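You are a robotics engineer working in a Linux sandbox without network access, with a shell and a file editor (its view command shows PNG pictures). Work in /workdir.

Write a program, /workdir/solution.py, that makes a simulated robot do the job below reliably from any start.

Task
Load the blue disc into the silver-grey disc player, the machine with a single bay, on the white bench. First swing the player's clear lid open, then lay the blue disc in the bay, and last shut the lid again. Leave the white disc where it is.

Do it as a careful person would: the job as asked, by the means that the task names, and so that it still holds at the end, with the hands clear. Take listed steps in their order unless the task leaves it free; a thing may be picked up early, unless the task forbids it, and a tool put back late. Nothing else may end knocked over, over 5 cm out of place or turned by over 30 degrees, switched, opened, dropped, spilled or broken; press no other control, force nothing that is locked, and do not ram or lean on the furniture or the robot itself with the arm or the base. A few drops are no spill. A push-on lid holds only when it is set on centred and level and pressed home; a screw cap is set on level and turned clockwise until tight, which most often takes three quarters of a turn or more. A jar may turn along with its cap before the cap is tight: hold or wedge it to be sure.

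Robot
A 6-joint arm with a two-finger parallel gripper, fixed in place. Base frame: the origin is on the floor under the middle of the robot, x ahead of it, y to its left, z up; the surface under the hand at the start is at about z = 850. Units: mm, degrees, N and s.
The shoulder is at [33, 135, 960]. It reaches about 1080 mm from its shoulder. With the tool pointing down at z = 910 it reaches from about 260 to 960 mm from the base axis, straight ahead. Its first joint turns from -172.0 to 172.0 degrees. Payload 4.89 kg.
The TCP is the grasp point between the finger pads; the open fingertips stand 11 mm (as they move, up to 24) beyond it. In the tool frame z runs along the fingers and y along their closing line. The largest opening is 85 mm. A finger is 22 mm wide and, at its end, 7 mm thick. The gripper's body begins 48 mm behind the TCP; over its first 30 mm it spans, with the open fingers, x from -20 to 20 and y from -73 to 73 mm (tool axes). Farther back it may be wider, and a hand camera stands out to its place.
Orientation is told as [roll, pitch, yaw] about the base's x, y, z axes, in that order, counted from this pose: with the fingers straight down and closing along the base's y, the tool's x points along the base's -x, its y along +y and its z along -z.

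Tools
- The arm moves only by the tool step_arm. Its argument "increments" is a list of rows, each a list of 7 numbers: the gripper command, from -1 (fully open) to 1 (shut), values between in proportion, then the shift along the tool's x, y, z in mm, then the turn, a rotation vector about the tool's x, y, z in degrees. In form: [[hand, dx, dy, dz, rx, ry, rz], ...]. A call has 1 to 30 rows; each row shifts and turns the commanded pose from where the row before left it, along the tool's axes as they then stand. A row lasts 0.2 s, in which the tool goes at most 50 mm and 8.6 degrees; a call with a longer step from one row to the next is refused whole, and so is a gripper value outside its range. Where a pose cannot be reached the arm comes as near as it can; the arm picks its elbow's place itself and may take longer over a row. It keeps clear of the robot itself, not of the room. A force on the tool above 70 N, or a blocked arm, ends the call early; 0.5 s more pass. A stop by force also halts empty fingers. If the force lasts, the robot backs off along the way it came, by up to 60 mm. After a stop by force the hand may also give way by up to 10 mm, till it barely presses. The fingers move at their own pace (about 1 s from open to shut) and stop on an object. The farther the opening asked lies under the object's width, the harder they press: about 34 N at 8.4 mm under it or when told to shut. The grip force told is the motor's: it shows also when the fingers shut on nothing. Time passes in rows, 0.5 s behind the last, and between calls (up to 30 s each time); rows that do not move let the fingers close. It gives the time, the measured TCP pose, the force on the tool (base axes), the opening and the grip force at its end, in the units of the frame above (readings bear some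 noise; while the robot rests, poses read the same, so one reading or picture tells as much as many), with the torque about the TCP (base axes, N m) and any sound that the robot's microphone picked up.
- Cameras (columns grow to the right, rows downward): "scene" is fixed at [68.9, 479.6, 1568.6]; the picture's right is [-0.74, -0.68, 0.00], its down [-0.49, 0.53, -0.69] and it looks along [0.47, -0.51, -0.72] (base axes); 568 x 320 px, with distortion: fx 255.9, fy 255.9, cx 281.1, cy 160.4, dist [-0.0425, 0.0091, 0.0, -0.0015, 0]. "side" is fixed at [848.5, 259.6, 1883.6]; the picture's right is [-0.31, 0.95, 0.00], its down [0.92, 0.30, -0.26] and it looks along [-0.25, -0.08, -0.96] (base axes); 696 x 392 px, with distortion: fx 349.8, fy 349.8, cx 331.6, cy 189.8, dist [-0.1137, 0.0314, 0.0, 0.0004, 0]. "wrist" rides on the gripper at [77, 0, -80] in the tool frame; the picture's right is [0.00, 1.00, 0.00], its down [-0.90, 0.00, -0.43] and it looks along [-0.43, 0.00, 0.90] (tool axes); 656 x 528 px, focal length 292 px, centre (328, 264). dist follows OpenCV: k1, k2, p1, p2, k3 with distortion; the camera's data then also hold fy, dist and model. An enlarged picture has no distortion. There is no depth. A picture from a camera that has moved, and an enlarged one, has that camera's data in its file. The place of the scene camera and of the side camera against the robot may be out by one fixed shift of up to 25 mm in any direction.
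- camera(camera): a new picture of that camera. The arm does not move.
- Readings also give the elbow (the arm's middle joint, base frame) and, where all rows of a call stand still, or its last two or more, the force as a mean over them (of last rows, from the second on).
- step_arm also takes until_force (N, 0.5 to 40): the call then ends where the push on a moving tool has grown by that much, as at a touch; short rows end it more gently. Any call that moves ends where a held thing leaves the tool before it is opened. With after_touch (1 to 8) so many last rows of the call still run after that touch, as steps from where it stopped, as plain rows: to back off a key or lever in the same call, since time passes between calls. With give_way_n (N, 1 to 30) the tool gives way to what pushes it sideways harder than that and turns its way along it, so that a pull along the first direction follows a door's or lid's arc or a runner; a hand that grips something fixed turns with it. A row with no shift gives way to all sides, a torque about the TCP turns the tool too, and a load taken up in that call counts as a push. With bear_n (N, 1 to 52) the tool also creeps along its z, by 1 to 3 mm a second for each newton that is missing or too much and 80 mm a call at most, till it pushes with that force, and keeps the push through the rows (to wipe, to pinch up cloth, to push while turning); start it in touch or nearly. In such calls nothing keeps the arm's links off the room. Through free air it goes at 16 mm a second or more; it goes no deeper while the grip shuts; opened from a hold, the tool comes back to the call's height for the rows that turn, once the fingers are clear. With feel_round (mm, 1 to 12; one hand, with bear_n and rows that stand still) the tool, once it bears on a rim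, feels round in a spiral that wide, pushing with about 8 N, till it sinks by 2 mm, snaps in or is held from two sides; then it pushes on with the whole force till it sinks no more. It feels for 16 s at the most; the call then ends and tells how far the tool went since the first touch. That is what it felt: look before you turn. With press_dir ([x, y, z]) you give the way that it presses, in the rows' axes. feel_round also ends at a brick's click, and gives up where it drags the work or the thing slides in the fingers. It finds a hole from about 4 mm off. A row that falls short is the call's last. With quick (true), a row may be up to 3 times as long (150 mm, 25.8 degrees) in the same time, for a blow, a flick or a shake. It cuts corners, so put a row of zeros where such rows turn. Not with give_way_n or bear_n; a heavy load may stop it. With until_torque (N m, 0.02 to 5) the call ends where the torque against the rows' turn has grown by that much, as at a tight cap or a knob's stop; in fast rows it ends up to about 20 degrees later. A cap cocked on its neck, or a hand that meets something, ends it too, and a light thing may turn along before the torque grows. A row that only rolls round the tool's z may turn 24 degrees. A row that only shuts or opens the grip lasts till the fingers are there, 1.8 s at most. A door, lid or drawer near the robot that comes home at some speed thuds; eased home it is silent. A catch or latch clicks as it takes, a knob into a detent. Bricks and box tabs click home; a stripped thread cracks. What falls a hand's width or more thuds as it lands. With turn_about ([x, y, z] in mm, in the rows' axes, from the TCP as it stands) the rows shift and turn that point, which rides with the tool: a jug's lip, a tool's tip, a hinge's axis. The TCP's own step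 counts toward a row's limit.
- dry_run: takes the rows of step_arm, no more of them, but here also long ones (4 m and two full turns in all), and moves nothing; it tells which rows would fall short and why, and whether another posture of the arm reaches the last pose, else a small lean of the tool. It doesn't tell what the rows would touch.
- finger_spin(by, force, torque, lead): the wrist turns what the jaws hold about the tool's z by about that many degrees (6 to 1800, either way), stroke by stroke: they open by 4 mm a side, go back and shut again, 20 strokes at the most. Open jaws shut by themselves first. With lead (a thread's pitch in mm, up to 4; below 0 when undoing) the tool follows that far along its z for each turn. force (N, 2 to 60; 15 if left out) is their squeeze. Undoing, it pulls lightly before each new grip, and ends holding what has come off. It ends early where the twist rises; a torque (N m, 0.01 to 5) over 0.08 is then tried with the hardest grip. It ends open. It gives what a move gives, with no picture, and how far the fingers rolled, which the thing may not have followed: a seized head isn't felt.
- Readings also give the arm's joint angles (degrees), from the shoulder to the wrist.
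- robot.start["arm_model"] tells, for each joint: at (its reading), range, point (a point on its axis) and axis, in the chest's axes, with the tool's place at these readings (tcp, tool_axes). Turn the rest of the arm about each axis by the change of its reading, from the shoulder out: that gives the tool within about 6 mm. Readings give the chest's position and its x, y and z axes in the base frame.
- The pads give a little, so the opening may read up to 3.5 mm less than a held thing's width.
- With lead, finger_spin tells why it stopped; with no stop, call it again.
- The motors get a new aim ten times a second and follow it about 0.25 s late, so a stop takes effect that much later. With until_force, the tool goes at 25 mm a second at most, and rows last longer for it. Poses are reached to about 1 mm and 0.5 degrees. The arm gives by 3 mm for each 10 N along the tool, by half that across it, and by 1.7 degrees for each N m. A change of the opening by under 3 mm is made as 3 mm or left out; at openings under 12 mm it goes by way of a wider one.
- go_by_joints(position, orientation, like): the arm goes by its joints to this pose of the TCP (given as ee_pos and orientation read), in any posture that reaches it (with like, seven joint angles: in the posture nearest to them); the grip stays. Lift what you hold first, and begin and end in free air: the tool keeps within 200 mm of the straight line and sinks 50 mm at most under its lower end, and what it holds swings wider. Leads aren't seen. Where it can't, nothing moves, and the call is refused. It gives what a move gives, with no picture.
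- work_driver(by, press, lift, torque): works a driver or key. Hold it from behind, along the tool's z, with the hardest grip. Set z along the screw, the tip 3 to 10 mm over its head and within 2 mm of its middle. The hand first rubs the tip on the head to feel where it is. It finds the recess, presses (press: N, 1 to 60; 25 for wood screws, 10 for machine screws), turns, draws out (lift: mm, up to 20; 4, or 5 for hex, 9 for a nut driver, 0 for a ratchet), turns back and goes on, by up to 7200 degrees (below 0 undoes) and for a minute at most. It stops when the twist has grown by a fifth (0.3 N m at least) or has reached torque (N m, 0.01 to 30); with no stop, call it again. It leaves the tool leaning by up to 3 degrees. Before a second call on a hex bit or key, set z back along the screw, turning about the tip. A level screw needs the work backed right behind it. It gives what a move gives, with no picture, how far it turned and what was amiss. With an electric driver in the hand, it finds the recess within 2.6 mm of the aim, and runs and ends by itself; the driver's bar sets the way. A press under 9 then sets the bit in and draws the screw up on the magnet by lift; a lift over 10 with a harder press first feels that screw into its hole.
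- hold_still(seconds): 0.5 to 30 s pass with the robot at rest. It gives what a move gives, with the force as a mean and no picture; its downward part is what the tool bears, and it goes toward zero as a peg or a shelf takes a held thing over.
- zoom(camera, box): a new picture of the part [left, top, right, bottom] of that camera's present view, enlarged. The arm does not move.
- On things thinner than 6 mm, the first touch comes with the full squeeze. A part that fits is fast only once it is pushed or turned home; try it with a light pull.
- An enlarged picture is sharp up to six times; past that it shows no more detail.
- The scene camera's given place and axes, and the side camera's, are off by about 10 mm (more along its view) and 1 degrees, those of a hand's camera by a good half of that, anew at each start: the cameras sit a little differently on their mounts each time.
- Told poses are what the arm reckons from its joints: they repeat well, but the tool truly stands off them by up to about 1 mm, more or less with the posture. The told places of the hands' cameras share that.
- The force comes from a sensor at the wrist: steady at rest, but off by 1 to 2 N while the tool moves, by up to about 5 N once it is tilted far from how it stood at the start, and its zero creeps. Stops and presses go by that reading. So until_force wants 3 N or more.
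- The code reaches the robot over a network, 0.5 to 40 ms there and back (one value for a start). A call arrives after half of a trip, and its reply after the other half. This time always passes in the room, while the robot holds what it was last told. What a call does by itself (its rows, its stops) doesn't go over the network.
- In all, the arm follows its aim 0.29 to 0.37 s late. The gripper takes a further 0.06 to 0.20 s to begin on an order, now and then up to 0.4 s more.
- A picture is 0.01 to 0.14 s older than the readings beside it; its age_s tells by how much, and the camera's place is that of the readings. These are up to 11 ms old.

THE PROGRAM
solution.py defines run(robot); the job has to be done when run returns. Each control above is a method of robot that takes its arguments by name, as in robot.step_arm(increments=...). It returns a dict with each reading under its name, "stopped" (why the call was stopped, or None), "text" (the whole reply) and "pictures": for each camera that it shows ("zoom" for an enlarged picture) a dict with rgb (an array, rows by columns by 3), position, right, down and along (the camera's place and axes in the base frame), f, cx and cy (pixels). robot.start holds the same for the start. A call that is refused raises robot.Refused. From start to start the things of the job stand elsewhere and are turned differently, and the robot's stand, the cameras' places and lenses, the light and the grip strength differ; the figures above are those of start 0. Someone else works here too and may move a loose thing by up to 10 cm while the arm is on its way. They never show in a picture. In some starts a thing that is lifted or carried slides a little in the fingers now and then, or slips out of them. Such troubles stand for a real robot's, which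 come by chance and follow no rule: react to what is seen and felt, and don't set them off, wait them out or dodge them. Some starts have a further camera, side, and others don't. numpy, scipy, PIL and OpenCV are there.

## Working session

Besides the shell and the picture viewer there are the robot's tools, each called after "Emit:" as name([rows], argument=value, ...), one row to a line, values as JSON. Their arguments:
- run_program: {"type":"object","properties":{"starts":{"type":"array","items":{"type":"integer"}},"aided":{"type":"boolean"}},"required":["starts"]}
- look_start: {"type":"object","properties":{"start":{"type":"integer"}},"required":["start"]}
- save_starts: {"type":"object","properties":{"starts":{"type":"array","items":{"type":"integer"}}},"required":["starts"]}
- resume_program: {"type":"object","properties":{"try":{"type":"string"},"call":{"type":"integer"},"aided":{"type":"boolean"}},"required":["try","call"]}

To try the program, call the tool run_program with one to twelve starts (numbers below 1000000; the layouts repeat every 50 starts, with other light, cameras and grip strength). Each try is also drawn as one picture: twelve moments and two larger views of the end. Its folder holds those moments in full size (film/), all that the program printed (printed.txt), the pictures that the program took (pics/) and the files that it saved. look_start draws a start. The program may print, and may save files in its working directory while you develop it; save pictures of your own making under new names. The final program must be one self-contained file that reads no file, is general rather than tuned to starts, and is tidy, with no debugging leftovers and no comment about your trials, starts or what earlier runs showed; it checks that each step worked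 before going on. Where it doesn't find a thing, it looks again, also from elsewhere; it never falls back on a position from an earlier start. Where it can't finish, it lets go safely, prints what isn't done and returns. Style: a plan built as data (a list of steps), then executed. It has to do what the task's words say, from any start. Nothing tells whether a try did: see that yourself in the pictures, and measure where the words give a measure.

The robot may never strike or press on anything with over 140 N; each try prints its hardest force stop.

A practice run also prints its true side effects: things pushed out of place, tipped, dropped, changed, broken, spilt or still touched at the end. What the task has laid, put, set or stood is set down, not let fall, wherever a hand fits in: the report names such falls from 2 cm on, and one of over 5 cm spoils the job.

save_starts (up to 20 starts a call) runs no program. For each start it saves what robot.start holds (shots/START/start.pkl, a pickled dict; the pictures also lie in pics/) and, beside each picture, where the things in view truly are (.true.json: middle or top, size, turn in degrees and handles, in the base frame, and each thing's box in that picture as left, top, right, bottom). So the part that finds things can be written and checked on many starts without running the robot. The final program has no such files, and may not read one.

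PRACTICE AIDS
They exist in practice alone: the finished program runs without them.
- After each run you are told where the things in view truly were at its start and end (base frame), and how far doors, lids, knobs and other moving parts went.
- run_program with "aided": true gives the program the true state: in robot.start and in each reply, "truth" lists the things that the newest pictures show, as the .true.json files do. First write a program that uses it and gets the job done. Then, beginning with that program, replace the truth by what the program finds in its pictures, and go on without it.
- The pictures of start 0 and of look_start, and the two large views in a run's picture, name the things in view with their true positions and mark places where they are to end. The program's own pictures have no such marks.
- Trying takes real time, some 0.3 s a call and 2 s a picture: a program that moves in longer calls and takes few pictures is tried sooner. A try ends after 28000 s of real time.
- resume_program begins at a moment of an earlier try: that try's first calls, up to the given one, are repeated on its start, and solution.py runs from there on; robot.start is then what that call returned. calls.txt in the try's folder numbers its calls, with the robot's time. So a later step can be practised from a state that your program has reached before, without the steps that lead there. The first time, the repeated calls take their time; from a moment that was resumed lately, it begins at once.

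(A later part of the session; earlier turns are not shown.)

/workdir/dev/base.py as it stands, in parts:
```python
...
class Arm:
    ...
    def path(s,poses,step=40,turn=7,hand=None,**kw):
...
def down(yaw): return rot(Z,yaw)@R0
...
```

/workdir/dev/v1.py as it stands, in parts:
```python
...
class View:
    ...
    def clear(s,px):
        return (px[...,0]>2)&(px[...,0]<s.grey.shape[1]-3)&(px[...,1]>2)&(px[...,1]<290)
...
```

View /workdir/v/a.png

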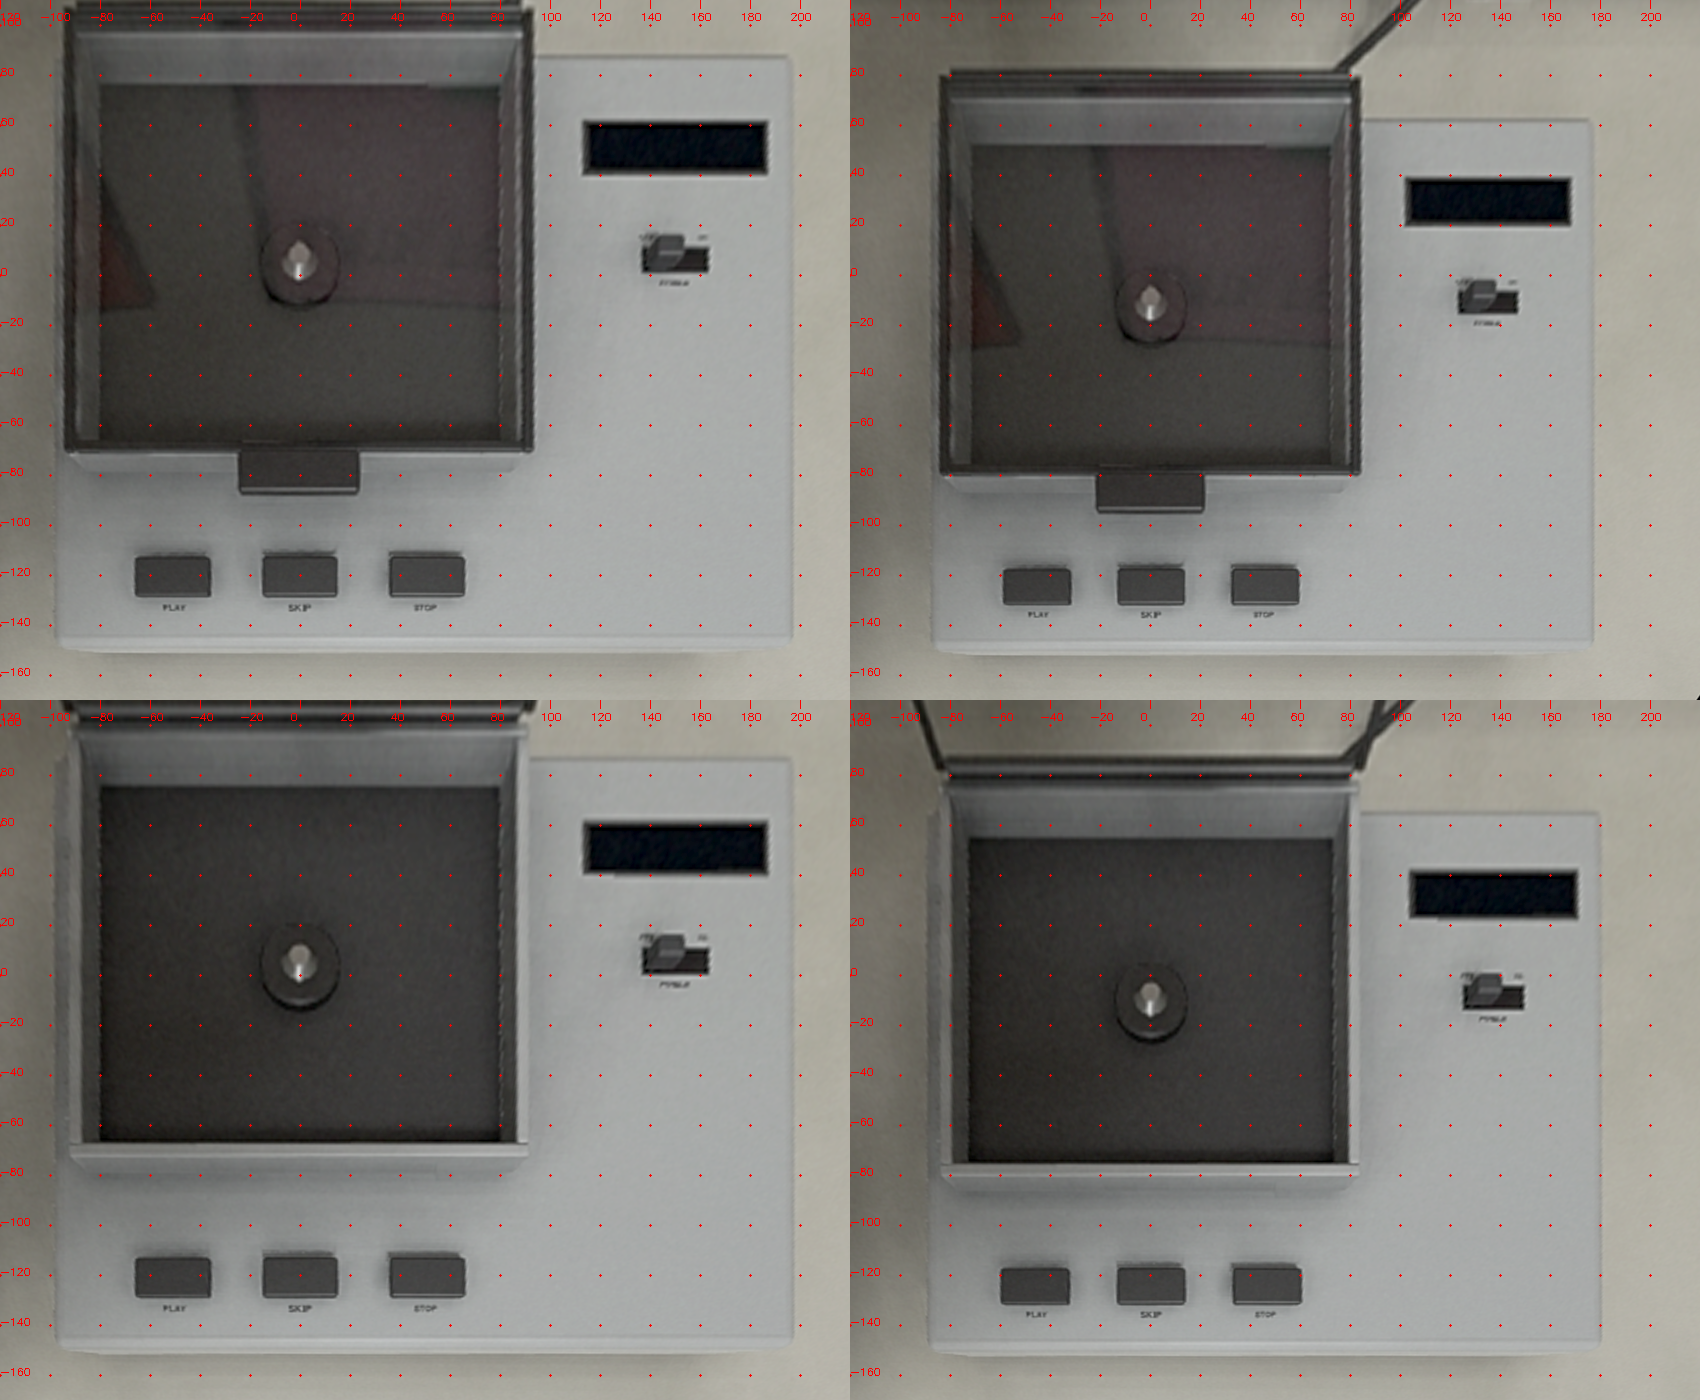

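```bash
cd /workdir && cat > src/a_head.py <<'E'
"""Load the blue disc into the single-bay player: open the lid, lay the disc in, shut the lid.

Everything is found with the hand camera. The disc is too thin to be picked off the bench, so it
is slid part way over the front edge and taken by its faces. Units: mm, degrees, N.
"""
from collections import Counter, namedtuple

import cv2
import numpy as np
from scipy.ndimage import map_coordinates
from scipy.optimize import least_squares
from scipy.spatial.transform import Rotation

UP = np.array([0.0, 0.0, 1.0])
BENCH_Z = 850.0

# The hand, in the tool frame.
CAMERA_AT = np.array([77.0, 0.0, -80.0])
TOOL_DOWN = np.diag([-1.0, 1.0, -1.0])
WIDE = 85.0

# The disc.
DISC_RADIUS = 60.0
DISC_THICKNESS = 1.2
LABEL_RADIUS = 57.6
HUB_RADIUS = 17.0

# The player, in its own frame: (right, back, up) from the middle of the bay's floor.
DECK_Z = BENCH_Z + 60.0
BODY = (-100.0, 200.0, -150.0, 90.0)
BAY = (-80.0, 80.0, -75.0, 75.0)
BUTTONS = [(u - 15.0, u + 15.0, -129.0, -113.0) for u in (-50.0, 0.0, 50.0)]
BUTTON_HEIGHT = 6.0
DISPLAY = (113.3, 186.7, 40.0, 61.0)
WALL_HEIGHT = 24.0
HINGE = (79.2, 25.0)
LID_HALF_WIDTH = 82.5
LID_LENGTH = 157.5
TAB_RADIUS = 165.0
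TAB_WIDTH = 44.0
LID_OPEN = 97.0


class Setback(Exception):
    """A step didn't work out; the plan says where to take up again."""


# ---------------------------------------------------------------- geometry

def unit(v):
    v = np.asarray(v, float)
    return v / np.linalg.norm(v, axis=-1, keepdims=True)


def turn(axis, degrees):
    return Rotation.from_rotvec(unit(axis) * np.radians(degrees)).as_matrix()


def level(v):
    return np.asarray(v, float) * [1, 1, 0]


def at_height(point, z):
    return np.array([point[0], point[1], z])


def bearing(degrees):
    return turn(UP, degrees)[:, 0]


def azimuth(v):
    return np.degrees(np.arctan2(v[1], v[0]))


def upright(forward, lean=0.0):
    """Tool axes with the fingers down, leaning towards `forward`, and the camera behind them."""
    return turn(np.cross(forward, UP), lean) @ turn(UP, azimuth(forward)) @ TOOL_DOWN


def sideways(heading, pitch):
    """Tool axes with one finger above the other, pointing along `heading` and `pitch` down."""
    left = np.cross(UP, heading)
    return turn(left, pitch) @ np.column_stack([left, UP, heading])


def fingertip(opening):
    """How far the fingertips stand beyond the TCP at this opening."""
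    return np.sqrt(57.5 ** 2 - (opening / 2 - 5.5) ** 2) - 33.0


class Frame:
    """A level frame with the axes right, back (away from the robot) and up."""

    def __init__(self, origin, yaw):
        self.origin, self.yaw = np.asarray(origin, float), yaw
        self.axes = turn(UP, yaw)
        self.right, self.back = self.axes[:, 0], self.axes[:, 1]

    def world(self, local):
        return self.origin + np.asarray(local, float) @ self.axes.T

    def local(self, point):
        return (np.asarray(point, float) - self.origin) @ self.axes

    def heading(self, leftward):
        return turn(UP, leftward) @ self.back


class Disc(namedtuple("Disc", "centre normal")):
    @property
    def tilt(self):
        return np.degrees(np.arccos(np.clip(self.normal[2], -1, 1)))

    @property
    def on_bench(self):
        return self.tilt < 4 and abs(self.centre[2] - BENCH_Z) < 6


E
cat > src/b_vision.py <<'E'
# ---------------------------------------------------------------- seeing

class View:
    """A hand-camera picture. `mount` is the camera's error on its mount: shift, then turn."""

    def __init__(self, picture, tcp, opening, mount):
        seen_axes = np.column_stack([picture["right"], picture["down"], picture["along"]])
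        self.told_axes = Rotation.from_matrix(seen_axes).as_matrix()
        self.told_place = tcp[0] + tcp[1] @ CAMERA_AT
        self.focal = picture["f"]
        self.middle = np.array([picture["cx"], picture["cy"]]) - 0.5
        rgb = cv2.GaussianBlur(picture["rgb"].astype(np.float32), (0, 0), 0.7)
        self.red, self.grey = rgb[..., 0], rgb.mean(axis=2)
        self.blueness = (rgb[..., 2] - rgb[..., 0]) / (rgb[..., 2] + rgb[..., 0] + 20)
        self.clear = np.zeros(self.grey.shape, np.uint8)
        self.clear[2:285, 2:-2] = 1
        if opening > WIDE - 5:
            self.clear[285:300, 2:-2] = self.clear[300:435, 255:401] = 1
        self.remount(mount)

    def remount(self, mount):
        self.place = self.told_place + self.told_axes @ mount[:3]
        self.axes = self.told_axes @ Rotation.from_rotvec(np.radians(mount[3:])).as_matrix()

    def project(self, points):
        local = (np.asarray(points) - self.place) @ self.axes
        return self.middle + self.focal * local[..., :2] / np.maximum(local[..., 2:], 1)

    def on_level(self, pixels, z):
        flat = (np.asarray(pixels, float) - self.middle) / self.focal
        rays = np.concatenate([flat, np.ones_like(flat[..., :1])], axis=-1) @ self.axes.T
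        return self.place + rays * (z - self.place[2]) / np.minimum(rays[..., 2:], -1e-3)

    def read(self, channel, pixels):
        return map_coordinates(channel, [pixels[..., 1], pixels[..., 0]], order=1)

    def shows(self, pixels):
        """Which pixels lie in the picture and aren't covered by the fingers."""
        return map_coordinates(self.clear, [pixels[..., 1], pixels[..., 0]], order=0) > 0


Outline = namedtuple("Outline", "points tangents brighter")
Edges = namedtuple("Edges", "pixels normals found")
Fit = namedtuple("Fit", "values quality edges")


def find_edges(view, channel, outline, reach):
    """For each outline point, the strongest dark-to-bright edge within `reach` pixels."""
    start = view.project(outline.points)
    along = unit(view.project(outline.points + outline.tangents) - start + 1e-9)
    normals = along[:, ::-1] * [-1, 1]
    to_bright = view.project(outline.points + outline.brighter) - start
    normals *= np.sign(np.sum(normals * to_bright, axis=1, keepdims=True))
    offsets = np.arange(-reach - 1, reach + 1.01, 0.5)
    pixels = start[:, None] + offsets[:, None] * normals[:, None]
    profiles = view.read(channel, pixels)
    rise = profiles[:, 2:] - profiles[:, :-2]
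    best = rise[:, 1:-1].argmax(axis=1) + 1
    before, peak, after = (rise[np.arange(len(best)), best + k] for k in (-1, 0, 1))
    fraction = 0.25 * (before - after) / np.minimum(before - 2 * peak + after, -1e-6)
    found = view.shows(pixels).all(axis=1) & (peak > 3) & (peak >= np.maximum(before, after))
    return Edges(start + (offsets[best + 1] + fraction)[:, None] * normals, normals, found)


def misfit(view, outline, edges):
    return np.sum((view.project(outline.points) - edges.pixels) * edges.normals, axis=1)


def fit_outline(view, channel, outline_of, values, reaches):
    """Fit `outline_of(values)` to the picture. Quality is the share of it that lies on edges."""
    for reach in reaches:
        edges = find_edges(view, channel, outline_of(values), reach)
        if edges.found.sum() < 16:
            return Fit(values, 0.0, edges)
        values = least_squares(lambda x: misfit(view, outline_of(x), edges)[edges.found], values,
                               loss="cauchy", f_scale=max(reach / 5, 0.4), max_nfev=25).x
    close = edges.found & (np.abs(misfit(view, outline_of(values), edges)) < 0.8)
    return Fit(values, close.mean(), edges._replace(found=close))


def label_outline(centre, normal, outer=LABEL_RADIUS, inner=HUB_RADIUS):
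    """The two edges of the blue label: against the white rim and against the white hub."""
    first = unit(np.cross(normal, [1.0, 0.0, -0.1]))
    angles = 2 * np.pi * np.r_[np.arange(72) / 72, np.arange(36) / 36][:, None]
    radial = np.cos(angles) * first + np.sin(angles) * np.cross(normal, first)
    is_outer = (np.arange(len(angles)) < 72)[:, None]
    return Outline(centre + radial * np.where(is_outer, outer, inner), np.cross(normal, radial),
                   np.where(is_outer, radial, -radial))


def blue_patches(view):
    mask = ((view.blueness > 0.17) & (view.clear > 0)).astype(np.uint8)
    mask = cv2.morphologyEx(mask, cv2.MORPH_CLOSE, np.ones((3, 3), np.uint8))
    contours, _ = cv2.findContours(mask, cv2.RETR_EXTERNAL, cv2.CHAIN_APPROX_NONE)
    return [c[:, 0] for c in contours if cv2.contourArea(c) > 150]


def fit_flat_disc(view, guess):
    """Fit a disc that lies on the bench; the values are x, y and its apparent scale."""
    def outline(x):
        return label_outline(at_height(x, BENCH_Z + DISC_THICKNESS), UP,
                             LABEL_RADIUS * x[2], HUB_RADIUS * x[2])
    return fit_outline(view, view.red, outline, np.r_[guess[:2], 1.0], (7, 4, 2))


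def circle_poses(view, contour):
    """The two poses in which the label would show as the ellipse round this contour."""
    (x, y), (width, height), angle = cv2.fitEllipse(contour)
    spin = turn(UP, angle)
    to_ellipse = spin.T @ np.array([[view.focal, 0, view.middle[0] - x],
                                    [0, view.focal, view.middle[1] - y], [0, 0, 1]])
    shape = np.diag([4 / max(width, 1) ** 2, 4 / max(height, 1) ** 2, -1])
    (low, mid, high), vectors = np.linalg.eigh(to_ellipse.T @ shape @ to_ellipse)
    axis = vectors[:, 0] * np.sign(vectors[2, 0]) * np.sqrt((mid - low) / (high - low))
    side = vectors[:, 2] * np.sqrt((high - mid) / (high - low))
    scale = LABEL_RADIUS / np.sqrt(-low * high)
    return [Disc(view.place + view.axes @ (high * axis + low * s * side) * scale,
                 -view.axes @ (axis + s * side)) for s in (1, -1)]


def fit_free_disc(view, guess):
    """Fit a disc in any pose; returns the quality of the fit and the disc."""
    across = unit(np.cross(guess.normal, [1.0, 0.0, -0.1]))
    leans = np.array([across, np.cross(guess.normal, across)]) / DISC_RADIUS

    def pose(x):
        return Disc(guess.centre + x[:3], unit(guess.normal + x[3:] @ leans))
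    fit = fit_outline(view, view.red, lambda x: label_outline(*pose(x)), np.zeros(5), (7, 4, 2))
    return fit.quality, pose(fit.values)


def find_disc(view, slack=0.02):
    """The blue disc in this view, or None. `slack` allows for a camera that isn't trued up."""
    candidates = []
    for contour in blue_patches(view):
        for z in (BENCH_Z, DECK_Z + 10):
            spread = view.on_level(contour, z)[:, :2].astype(np.float32)
            middle, radius = cv2.minEnclosingCircle(spread)
            if not 0.7 < radius / LABEL_RADIUS < 1.2:
                continue
            if z == BENCH_Z:
                fit = fit_flat_disc(view, middle)
                if abs(fit.values[2] - 1) < slack:
                    centre = at_height(fit.values, BENCH_Z + DISC_THICKNESS)
                    candidates.append((fit.quality * 1.15, Disc(centre, UP)))
            else:
                candidates.append(fit_free_disc(view, Disc(at_height(middle, z), UP)))
        candidates += [fit_free_disc(view, guess) for guess in circle_poses(view, contour)
                       if BENCH_Z - 60 < guess.centre[2] < DECK_Z + 120]
    candidates = [(quality, disc) for quality, disc in candidates
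                  if quality > 0.55 and BENCH_Z - 8 < disc.centre[2] < DECK_Z + 90]
    return max(candidates, key=lambda c: c[0])[1] if candidates else None


def fit_mount(sightings):
    """The camera's mount error from (view, flat-disc fit) pairs, and the misfit left in pixels."""
    def residuals(x):
        outline = label_outline(at_height(x[6:8], BENCH_Z + DISC_THICKNESS), UP, *x[8:])
        parts = [x[:3] / 6, x[3:6] / 0.6, x[8:] - [LABEL_RADIUS, HUB_RADIUS]]
        for view, fit in sightings:
            view.remount(x[:6])
            parts.append(misfit(view, outline, fit.edges)[fit.edges.found] / 3)
        return np.concatenate(parts)
    guess = np.r_[np.zeros(6), sightings[-1][1].values[:2], LABEL_RADIUS, HUB_RADIUS]
    solution = least_squares(residuals, guess)
    return solution.x[:6], 3 * np.sqrt(np.mean(solution.fun[8:] ** 2))


def inside(box, u, v, margin=0.0):
    left, right, front, back = box
    return (u > left - margin) & (u < right + margin) & (v > front - margin) & (v < back + margin)


def player_guesses(view, count=3, cell=4.0):
    """Likely player frames: a dark bay, buttons and display on a light deck, at any yaw."""
    centre = view.on_level(view.middle - [0, 80], DECK_Z)
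    x, y = np.meshgrid(*(c + np.arange(-600, 600, cell) for c in centre[:2]))
    pixels = view.project(np.dstack([x, y, np.full_like(x, DECK_Z + 4)]))
    shown = view.shows(pixels)
    plan = np.log(view.read(view.grey, pixels) + 8)
    plan = np.where(shown, plan - np.median(plan[shown]), 0).astype(np.float32)
    dx, dy = np.meshgrid(*[np.arange(-256, 257, cell)] * 2)
    scored = []
    for yaw in range(-180, 180, 6):
        u, v, _ = np.moveaxis(np.dstack([dx, dy, 0 * dx]) @ turn(UP, yaw), 2, 0)
        small = [*BUTTONS, DISPLAY]
        bay = inside(BAY, u, v, -18)
        spots = np.any([inside(box, u, v, -2) for box in small], axis=0)
        deck = inside(BODY, u, v, -6) & ~inside(BAY, u, v, 24)
        deck &= ~np.any([inside(box, u, v, 5) for box in small], axis=0)
        weights = [(part / part.sum()).astype(np.float32) for part in (bay, spots, deck)]
        bay_mean, spot_mean, deck_mean = (cv2.filter2D(plan, -1, w) for w in weights)
        spread = np.sqrt(np.maximum(cv2.filter2D(plan ** 2, -1, weights[2]) - deck_mean ** 2, 0))
        score = (deck_mean - np.maximum(bay_mean, spot_mean)) / (spread + 0.15)
        best = np.unravel_index(score.argmax(), score.shape)
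        scored.append((score[best], Frame([x[best], y[best], DECK_Z], yaw)))
    return [frame for _, frame in sorted(scored, key=lambda s: -s[0])[:count]]


def player_outline(camera):
    """Edges that show with the lid open or shut, for a camera at this place in the player frame."""
    sides = []
    for (left, right, front, back), height in [*((b, BUTTON_HEIGHT) for b in BUTTONS), (DISPLAY, 0.5)]:
        corners = np.array([[left, front, 0], [right, front, 0], [right, back, 0], [left, back, 0]])
        for start, end in zip(corners, np.roll(corners, -1, axis=0)):
            outward = np.cross(unit(end - start), UP)
            lift = UP * (0 if (camera - start) @ outward > 0 else height)
            sides.append((start + lift, end + lift, outward, 4.0))
    sides.append((np.array([-70, BAY[3], 0]), np.array([70, BAY[3], 0]), np.array([0, 1.0, 0]), 12.0))
    rows = []
    for start, end, outward, spacing in sides:
        length, along = np.linalg.norm(end - start), unit(end - start)
        rows += [(start + along * s, along, outward)
                 for s in np.linspace(3, length - 3, int(length / spacing))]
    return Outline(*np.moveaxis(np.array(rows), 1, 0))


def fit_player(view, guess):
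    """Refine a player frame; returns the quality of the fit and the frame."""
    model = player_outline(guess.local(view.place))

    def pose(x):
        return Frame(guess.origin + [x[0], x[1], 0], guess.yaw + x[2])

    def outline(x):
        frame = pose(x)
        return Outline(frame.world(model.points), model.tangents @ frame.axes.T,
                       model.brighter @ frame.axes.T)
    fit = fit_outline(view, view.grey, outline, np.zeros(3), (7, 5, 3, 2))
    return fit.quality, pose(fit.values)


def find_player(view, last=None):
    """The player's frame in this view, or None. It is tried where it was `last` seen first."""
    if last is not None:
        quality, frame = fit_player(view, last)
        if quality > 0.7:
            return frame
    quality, frame = max((fit_player(view, g) for g in player_guesses(view)), key=lambda f: f[0])
    return frame if quality > 0.5 else None


def on_lid(angle, u, radius, above=1.0):
    """Points of the lid in the player frame, by their distance from the hinge."""
    u, radius = np.broadcast_arrays(np.asarray(u, float), np.asarray(radius, float))
    sin, cos = np.sin(np.radians(angle)), np.cos(np.radians(angle))
    return np.stack([u, HINGE[0] - radius * cos + above * sin,
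                     HINGE[1] + radius * sin + above * cos], axis=-1)


def find_lid_angle(view, player):
    """The angle at which the lid's dark frame and tab stand out best, or None."""
    side, bar, tab = np.arange(30, 150, 12.0), np.arange(34, 75, 10.0), np.arange(-15, 16, 5.0)
    samples = [(s * LID_HALF_WIDTH, r, s * (LID_HALF_WIDTH + 6), r) for s in (1, -1) for r in side]
    samples += [(s * u, LID_LENGTH, s * u, LID_LENGTH + 7) for s in (1, -1) for u in bar]
    samples += [(u, r, np.copysign(32, u) + u / 3, r) for u in tab for r in (165, 171)]
    samples += [(u, 171, u, 180) for u in tab]
    dark_u, dark_r, light_u, light_r = np.array(samples).T
    angles, scores = np.arange(0, 102, 0.5), []
    for angle in angles:
        dark = view.project(player.world(on_lid(angle, dark_u, dark_r, 2)))
        light = view.project(player.world(on_lid(angle, light_u, light_r, 2)))
        shown = view.shows(dark) & view.shows(light)
        contrast = np.log((view.read(view.grey, light) + 8) / (view.read(view.grey, dark) + 8))
        scores.append(np.clip(contrast[shown], -0.6, 0.6).sum() / max(shown.sum(), 25))
    return angles[np.argmax(scores)] if max(scores) > 0.25 else None


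def find_bench_edge(view, start):
    """A frame on the bench's front edge, searched for ahead of the frame `start`; or None."""
    u, v = np.meshgrid(np.arange(-300, 301, 10.0), np.arange(-420, 60, 0.5), indexing="ij")
    pixels = view.project(start.world(np.dstack([u, v, 0 * u])))
    light = np.log(view.read(view.grey, pixels) + 8)
    shown = view.shows(pixels)
    span = 12
    drop = np.where(shown[:, span:] & shown[:, :-span], light[:, span:] - light[:, :-span], 0)
    drop = cv2.blur(drop, (span - 1, 1))
    steps = drop.argmax(axis=1)
    us, vs = u[:, 0], v[0, steps + span // 2]
    strong = drop.max(axis=1) > 0.35
    us, vs = us[strong], vs[strong]
    lines = [np.polyfit(us[[i, j]], vs[[i, j]], 1)
             for i in range(0, len(us), 2) for j in range(i + 8, len(us), 3)]
    agree = max((np.abs(np.polyval(line, us) - vs) < 2.5 for line in lines), key=np.sum, default=None)
    if agree is None or agree.sum() < 25:
        return None
    slope, offset = np.polyfit(us[agree], vs[agree], 1)
    return Frame(start.world([0, offset, 0]), start.yaw + np.degrees(np.arctan(slope)))


E
cat > dev/t3.py <<'E'
import sys,glob,pickle,time
exec(open('src/a_head.py').read()+open('src/b_vision.py').read())
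np.set_printoptions(suppress=True,linewidth=200,precision=1)
U=np.array([1,-1,0])/2**.5; V=np.array([1,1,0])/2**.5
def L(f): return pickle.load(open(f,'rb'))
def mk(p,m): return View(p,(p['tp'],p['tR']),p['gap'],m)
import os
for d in sorted(glob.glob('runs/01[23]_*')):
    S=[]
    for k in range(7):
        v=mk(L(f'{d}/cal{k}.pkl'),np.zeros(6)); dd=find_disc(v,0.1); S.append((v,fit_flat_disc(v,dd.centre)))
    m,rms=fit_mount(S); print(d,m,round(rms,2))
    out=[]
    for n in ['survey','look0','look1','look2','look3','bay0','bay1','look4','edge','disc0','disc1','loose']:
        if not os.path.exists(f'{d}/{n}.pkl'): continue
        p=L(f'{d}/{n}.pkl'); T={t['name']:t for t in p['truth']}; v=mk(p,m if n!='survey' else np.zeros(6))
        s=n+':'
        if n[:4] in('surv','look') or n[:3]=='bay':
            t0=time.time(); q,f=max((fit_player(v,g) for g in player_guesses(v)),key=lambda f:f[0]); bay=np.array(T['player bay']['top'])
            s+=' P q%.2f %s %.1f t%.1f'%(q,(f.origin-bay)[:2],f.yaw+45,time.time()-t0)
            if n!='survey': s+=' lid %s/%s'%(find_lid_angle(v,f),T['player lid']['now'] if 'player lid' in T else None)
        if n=='edge':
            e=find_bench_edge(v,Frame(at_height(T['master disc']['centre'],850),-45)); s+=' E %.1f %.2f'%((e.origin-bay)@V,e.yaw)
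        dd=find_disc(v,0.1 if n=='survey' else 0.02)
        if dd: s+=' D %s tilt %.1f/%s'%((dd.centre-T['master disc']['centre'],dd.tilt,T['master disc']['tilt']) if 'master disc' in T else (dd.centre,dd.tilt,'??'))
        elif 'master disc' in T: s+=' D none'
        out.append(s)
    if len(sys.argv)<2 or any(a in d for a in sys.argv[1:]): print('   '+'\n   '.join(out))
E
python3 dev/t3.py 012_start0 012_start3 013
```

```text
runs/012_start0 [ 2.   0.9  6.3  0.2 -0.4 -0.1] 0.26
   survey: P q0.51 [4.6 3.8] 0.3 t1.9 D [-0.2  2.8  0.2] tilt 0.0/0
   look0: P q0.83 [-0.6 -0.4] -0.0 t1.9 lid 0.0/-0.0 D none
   look1: P q0.87 [-1.4 -1.1] -0.0 t1.7 lid None/94.7 D none
   look2: P q0.81 [-0.7 -0.3] 0.1 t1.7 lid None/94.7 D [ 0.3  0.4 -0.3] tilt 0.4/0
   look3: P q0.45 [1.7 0.1] -0.6 t2.0 lid 41.5/94.7 D [ 0.2 -0.3  1.4] tilt 0.2/0
   look4: P q0.81 [-0.7  0.1] -0.1 t1.7 lid 0.0/-0.0 D [ 0.3  0.6 -0.7] tilt 0.4/0
   disc0: D [-0.4 -0.4  0.2] tilt 0.0/0
   disc1: D [-0.7  0.7  0.2] tilt 0.0/0
   loose: D none
runs/012_start2 [-3.2 -2.3 -6.5  0.2  0.1 -0.8] 0.25
runs/012_start3 [-2.3  0.5  9.3 -0.6  0.   0.4] 0.21
   survey: P q0.61 [-12.7   1.2] 0.2 t1.7 D [-9.9  0.2  0.2] tilt 0.0/0
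   look0: P q0.87 [-0.5 -0.7] 0.2 t2.0 lid 0.0/-0.0 D none
   look1: P q0.89 [-0.6 -0.8] 0.1 t1.6 lid None/95.3 D none
   look2: P q0.85 [-0.6 -0.5] 0.1 t1.6 lid None/95.4 D [-0.6  0.1  0.4] tilt 10.5/10
   look3: P q0.48 [-0.7 -0.5] 0.1 t1.6 lid 41.5/95.4 D [-0.9 -0.   1. ] tilt 10.4/10
   look4: P q0.84 [-1.8 -0.8] 0.0 t1.6 lid 0.0/-0.0 D [-0.9 -0.2  0.1] tilt 10.6/10
   disc0: D [ 0.  -0.1  0.2] tilt 0.0/0
   disc1: D [-0.5 -0.2  0.2] tilt 0.0/0
   loose: D none
runs/012_start4 [ 2.2  4.2 12.2  0.   0.2 -0.5] 0.22
runs/012_start5 [  2.1  -0.7 -11.3   0.1  -0.   -0.1] 0.19
runs/012_start6 [-5.   2.3 -0.3 -0.2 -0.4  0.1] 0.17
runs/013_start4 [ 1.6  3.9 12.7 -0.   0.3 -0.6] 0.21
   survey: P q0.62 [-2.5 -2.8] -0.4 t1.8 D [-8.7 -3.2  0.2] tilt 0.0/0
   look0: P q0.87 [ 0.1 -0.4] 0.2 t2.4 lid 0.0/-0.0 D none
   look1: P q0.88 [-0.  -0.5] 0.2 t2.8 lid None/94.4 D none
   bay0: P q0.26 [1.9 1.2] -0.0 t1.8 lid 40.5/94.4 D [-0.1 -0.2  0.4] tilt 10.3/10
   bay1: P q0.21 [-1.2  2.4] 1.6 t1.8 lid 41.0/94.4 D [ 0.4  0.1 -0.1] tilt 0.1/0
   look4: P q0.87 [-0.2 -0.4] 0.2 t2.0 lid 0.0/-0.0 D [ 0.6  0.4 -1.1] tilt 0.3/0
   edge: E -439.7 -44.79 D [-0.1 -0.4  0.2] tilt 0.0/0
   disc0: D [ 0.4 -0.5  0.2] tilt 0.0/0
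   disc1: D [0.3 0.2 0.2] tilt 0.0/0
   loose: D none
runs/013_start5 [  2.2  -0.6 -11.2   0.1  -0.   -0.1] 0.17
   survey: P q0.80 [ 2.4 -2.6] -0.1 t1.2 D [3.4 3.3 0.2] tilt 0.0/0
   look0: P q0.89 [-1.2 -0.6] 0.0 t1.2 lid 0.0/-0.0 D none
   look1: P q0.84 [-0.9 -0.4] -0.0 t2.0 lid None/95.0 D none
   bay0: P q0.20 [-223.2   62.3] -0.1 t1.4 lid None/95.1 D [-0.5 -0.5  0. ] tilt 0.4/0
   look4: P q0.80 [-1.  -0.5] -0.0 t1.2 lid 0.0/-0.0 D [-0.3 -0.3 -0.3] tilt 0.2/0
   edge: E -439.3 -44.95 D [-0.7  1.2  0.2] tilt 0.0/0
   disc0: D [-0.9  0.7  0.2] tilt 0.0/0
   disc1: D [-0.8  0.7  0.2] tilt 0.0/0
   loose: D none
runs/013_start6 [-5.3  2.3 -0.3 -0.3 -0.3  0.1] 0.2
   survey: P q0.76 [-7.2  9.3] 0.2 t1.2 D [-5.3 11.4  0.2] tilt 0.0/0
   look0: P q0.80 [-0.1 -0.4] 0.0 t1.4 lid 0.0/-0.0 D none
   look1: P q0.88 [-0.3 -0.7] 0.1 t1.6 lid None/95.0 D none
   bay0: P q0.24 [ 3.2 -2.4] -1.5 t1.6 lid 41.5/95.1 D [ 0.4 -0.7  1.5] tilt 10.2/10
   bay1: P q0.24 [ 3.3 -2.2] -1.6 t1.5 lid 41.5/95.1 D [ 0.2 -0.6  0.8] tilt 0.3/0
   look4: P q0.77 [ 0.1 -0.5] 0.1 t1.6 lid 0.0/-0.0 D [ 0.3 -0.6  0.2] tilt 0.3/0
   edge: E -439.9 -44.90 D [-0.2 -0.5  0.2] tilt 0.0/0
   disc0: D [-0.  -0.9  0.2] tilt 0.0/0
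   disc1: D [-0.6 -0.3  0.2] tilt 0.0/0
   loose: D none
runs/013_start7 [ 0.1  1.6 -5.6 -0.4 -0.3 -0.2] 0.35
   survey: P q0.51 [-9.   0.5] -1.0 t1.8 D [-6.1  5.3  0.2] tilt 0.0/0
   look0: P q0.77 [-1.6 -0.8] -0.3 t1.9 lid 0.0/-0.0 D none
   look1: P q0.81 [-2.  -0.5] -0.2 t1.7 lid None/94.9 D none
   bay0: P q0.24 [-3.3  2.4] 1.7 t1.7 lid None/94.9 D [-1.6 -0.3  0.2] tilt 10.4/10
   bay1: P q0.22 [ 1.6 -2.1] -1.5 t1.8 lid 41.5/95.0 D [-1.5 -0.2 -0.5] tilt 0.4/0
   look4: P q0.80 [-1.9 -0.6] -0.2 t2.0 lid 0.0/-0.0 D [-1.5  0.1 -1.3] tilt 0.4/0
   edge: E -440.5 -44.85 D [-2.5  0.6  0.2] tilt 0.0/0
   disc0: D [-1.7  0.2  0.2] tilt 0.0/0
   disc1: D [-1.7  1.   0.2] tilt 0.0/0
   loose: D none
```

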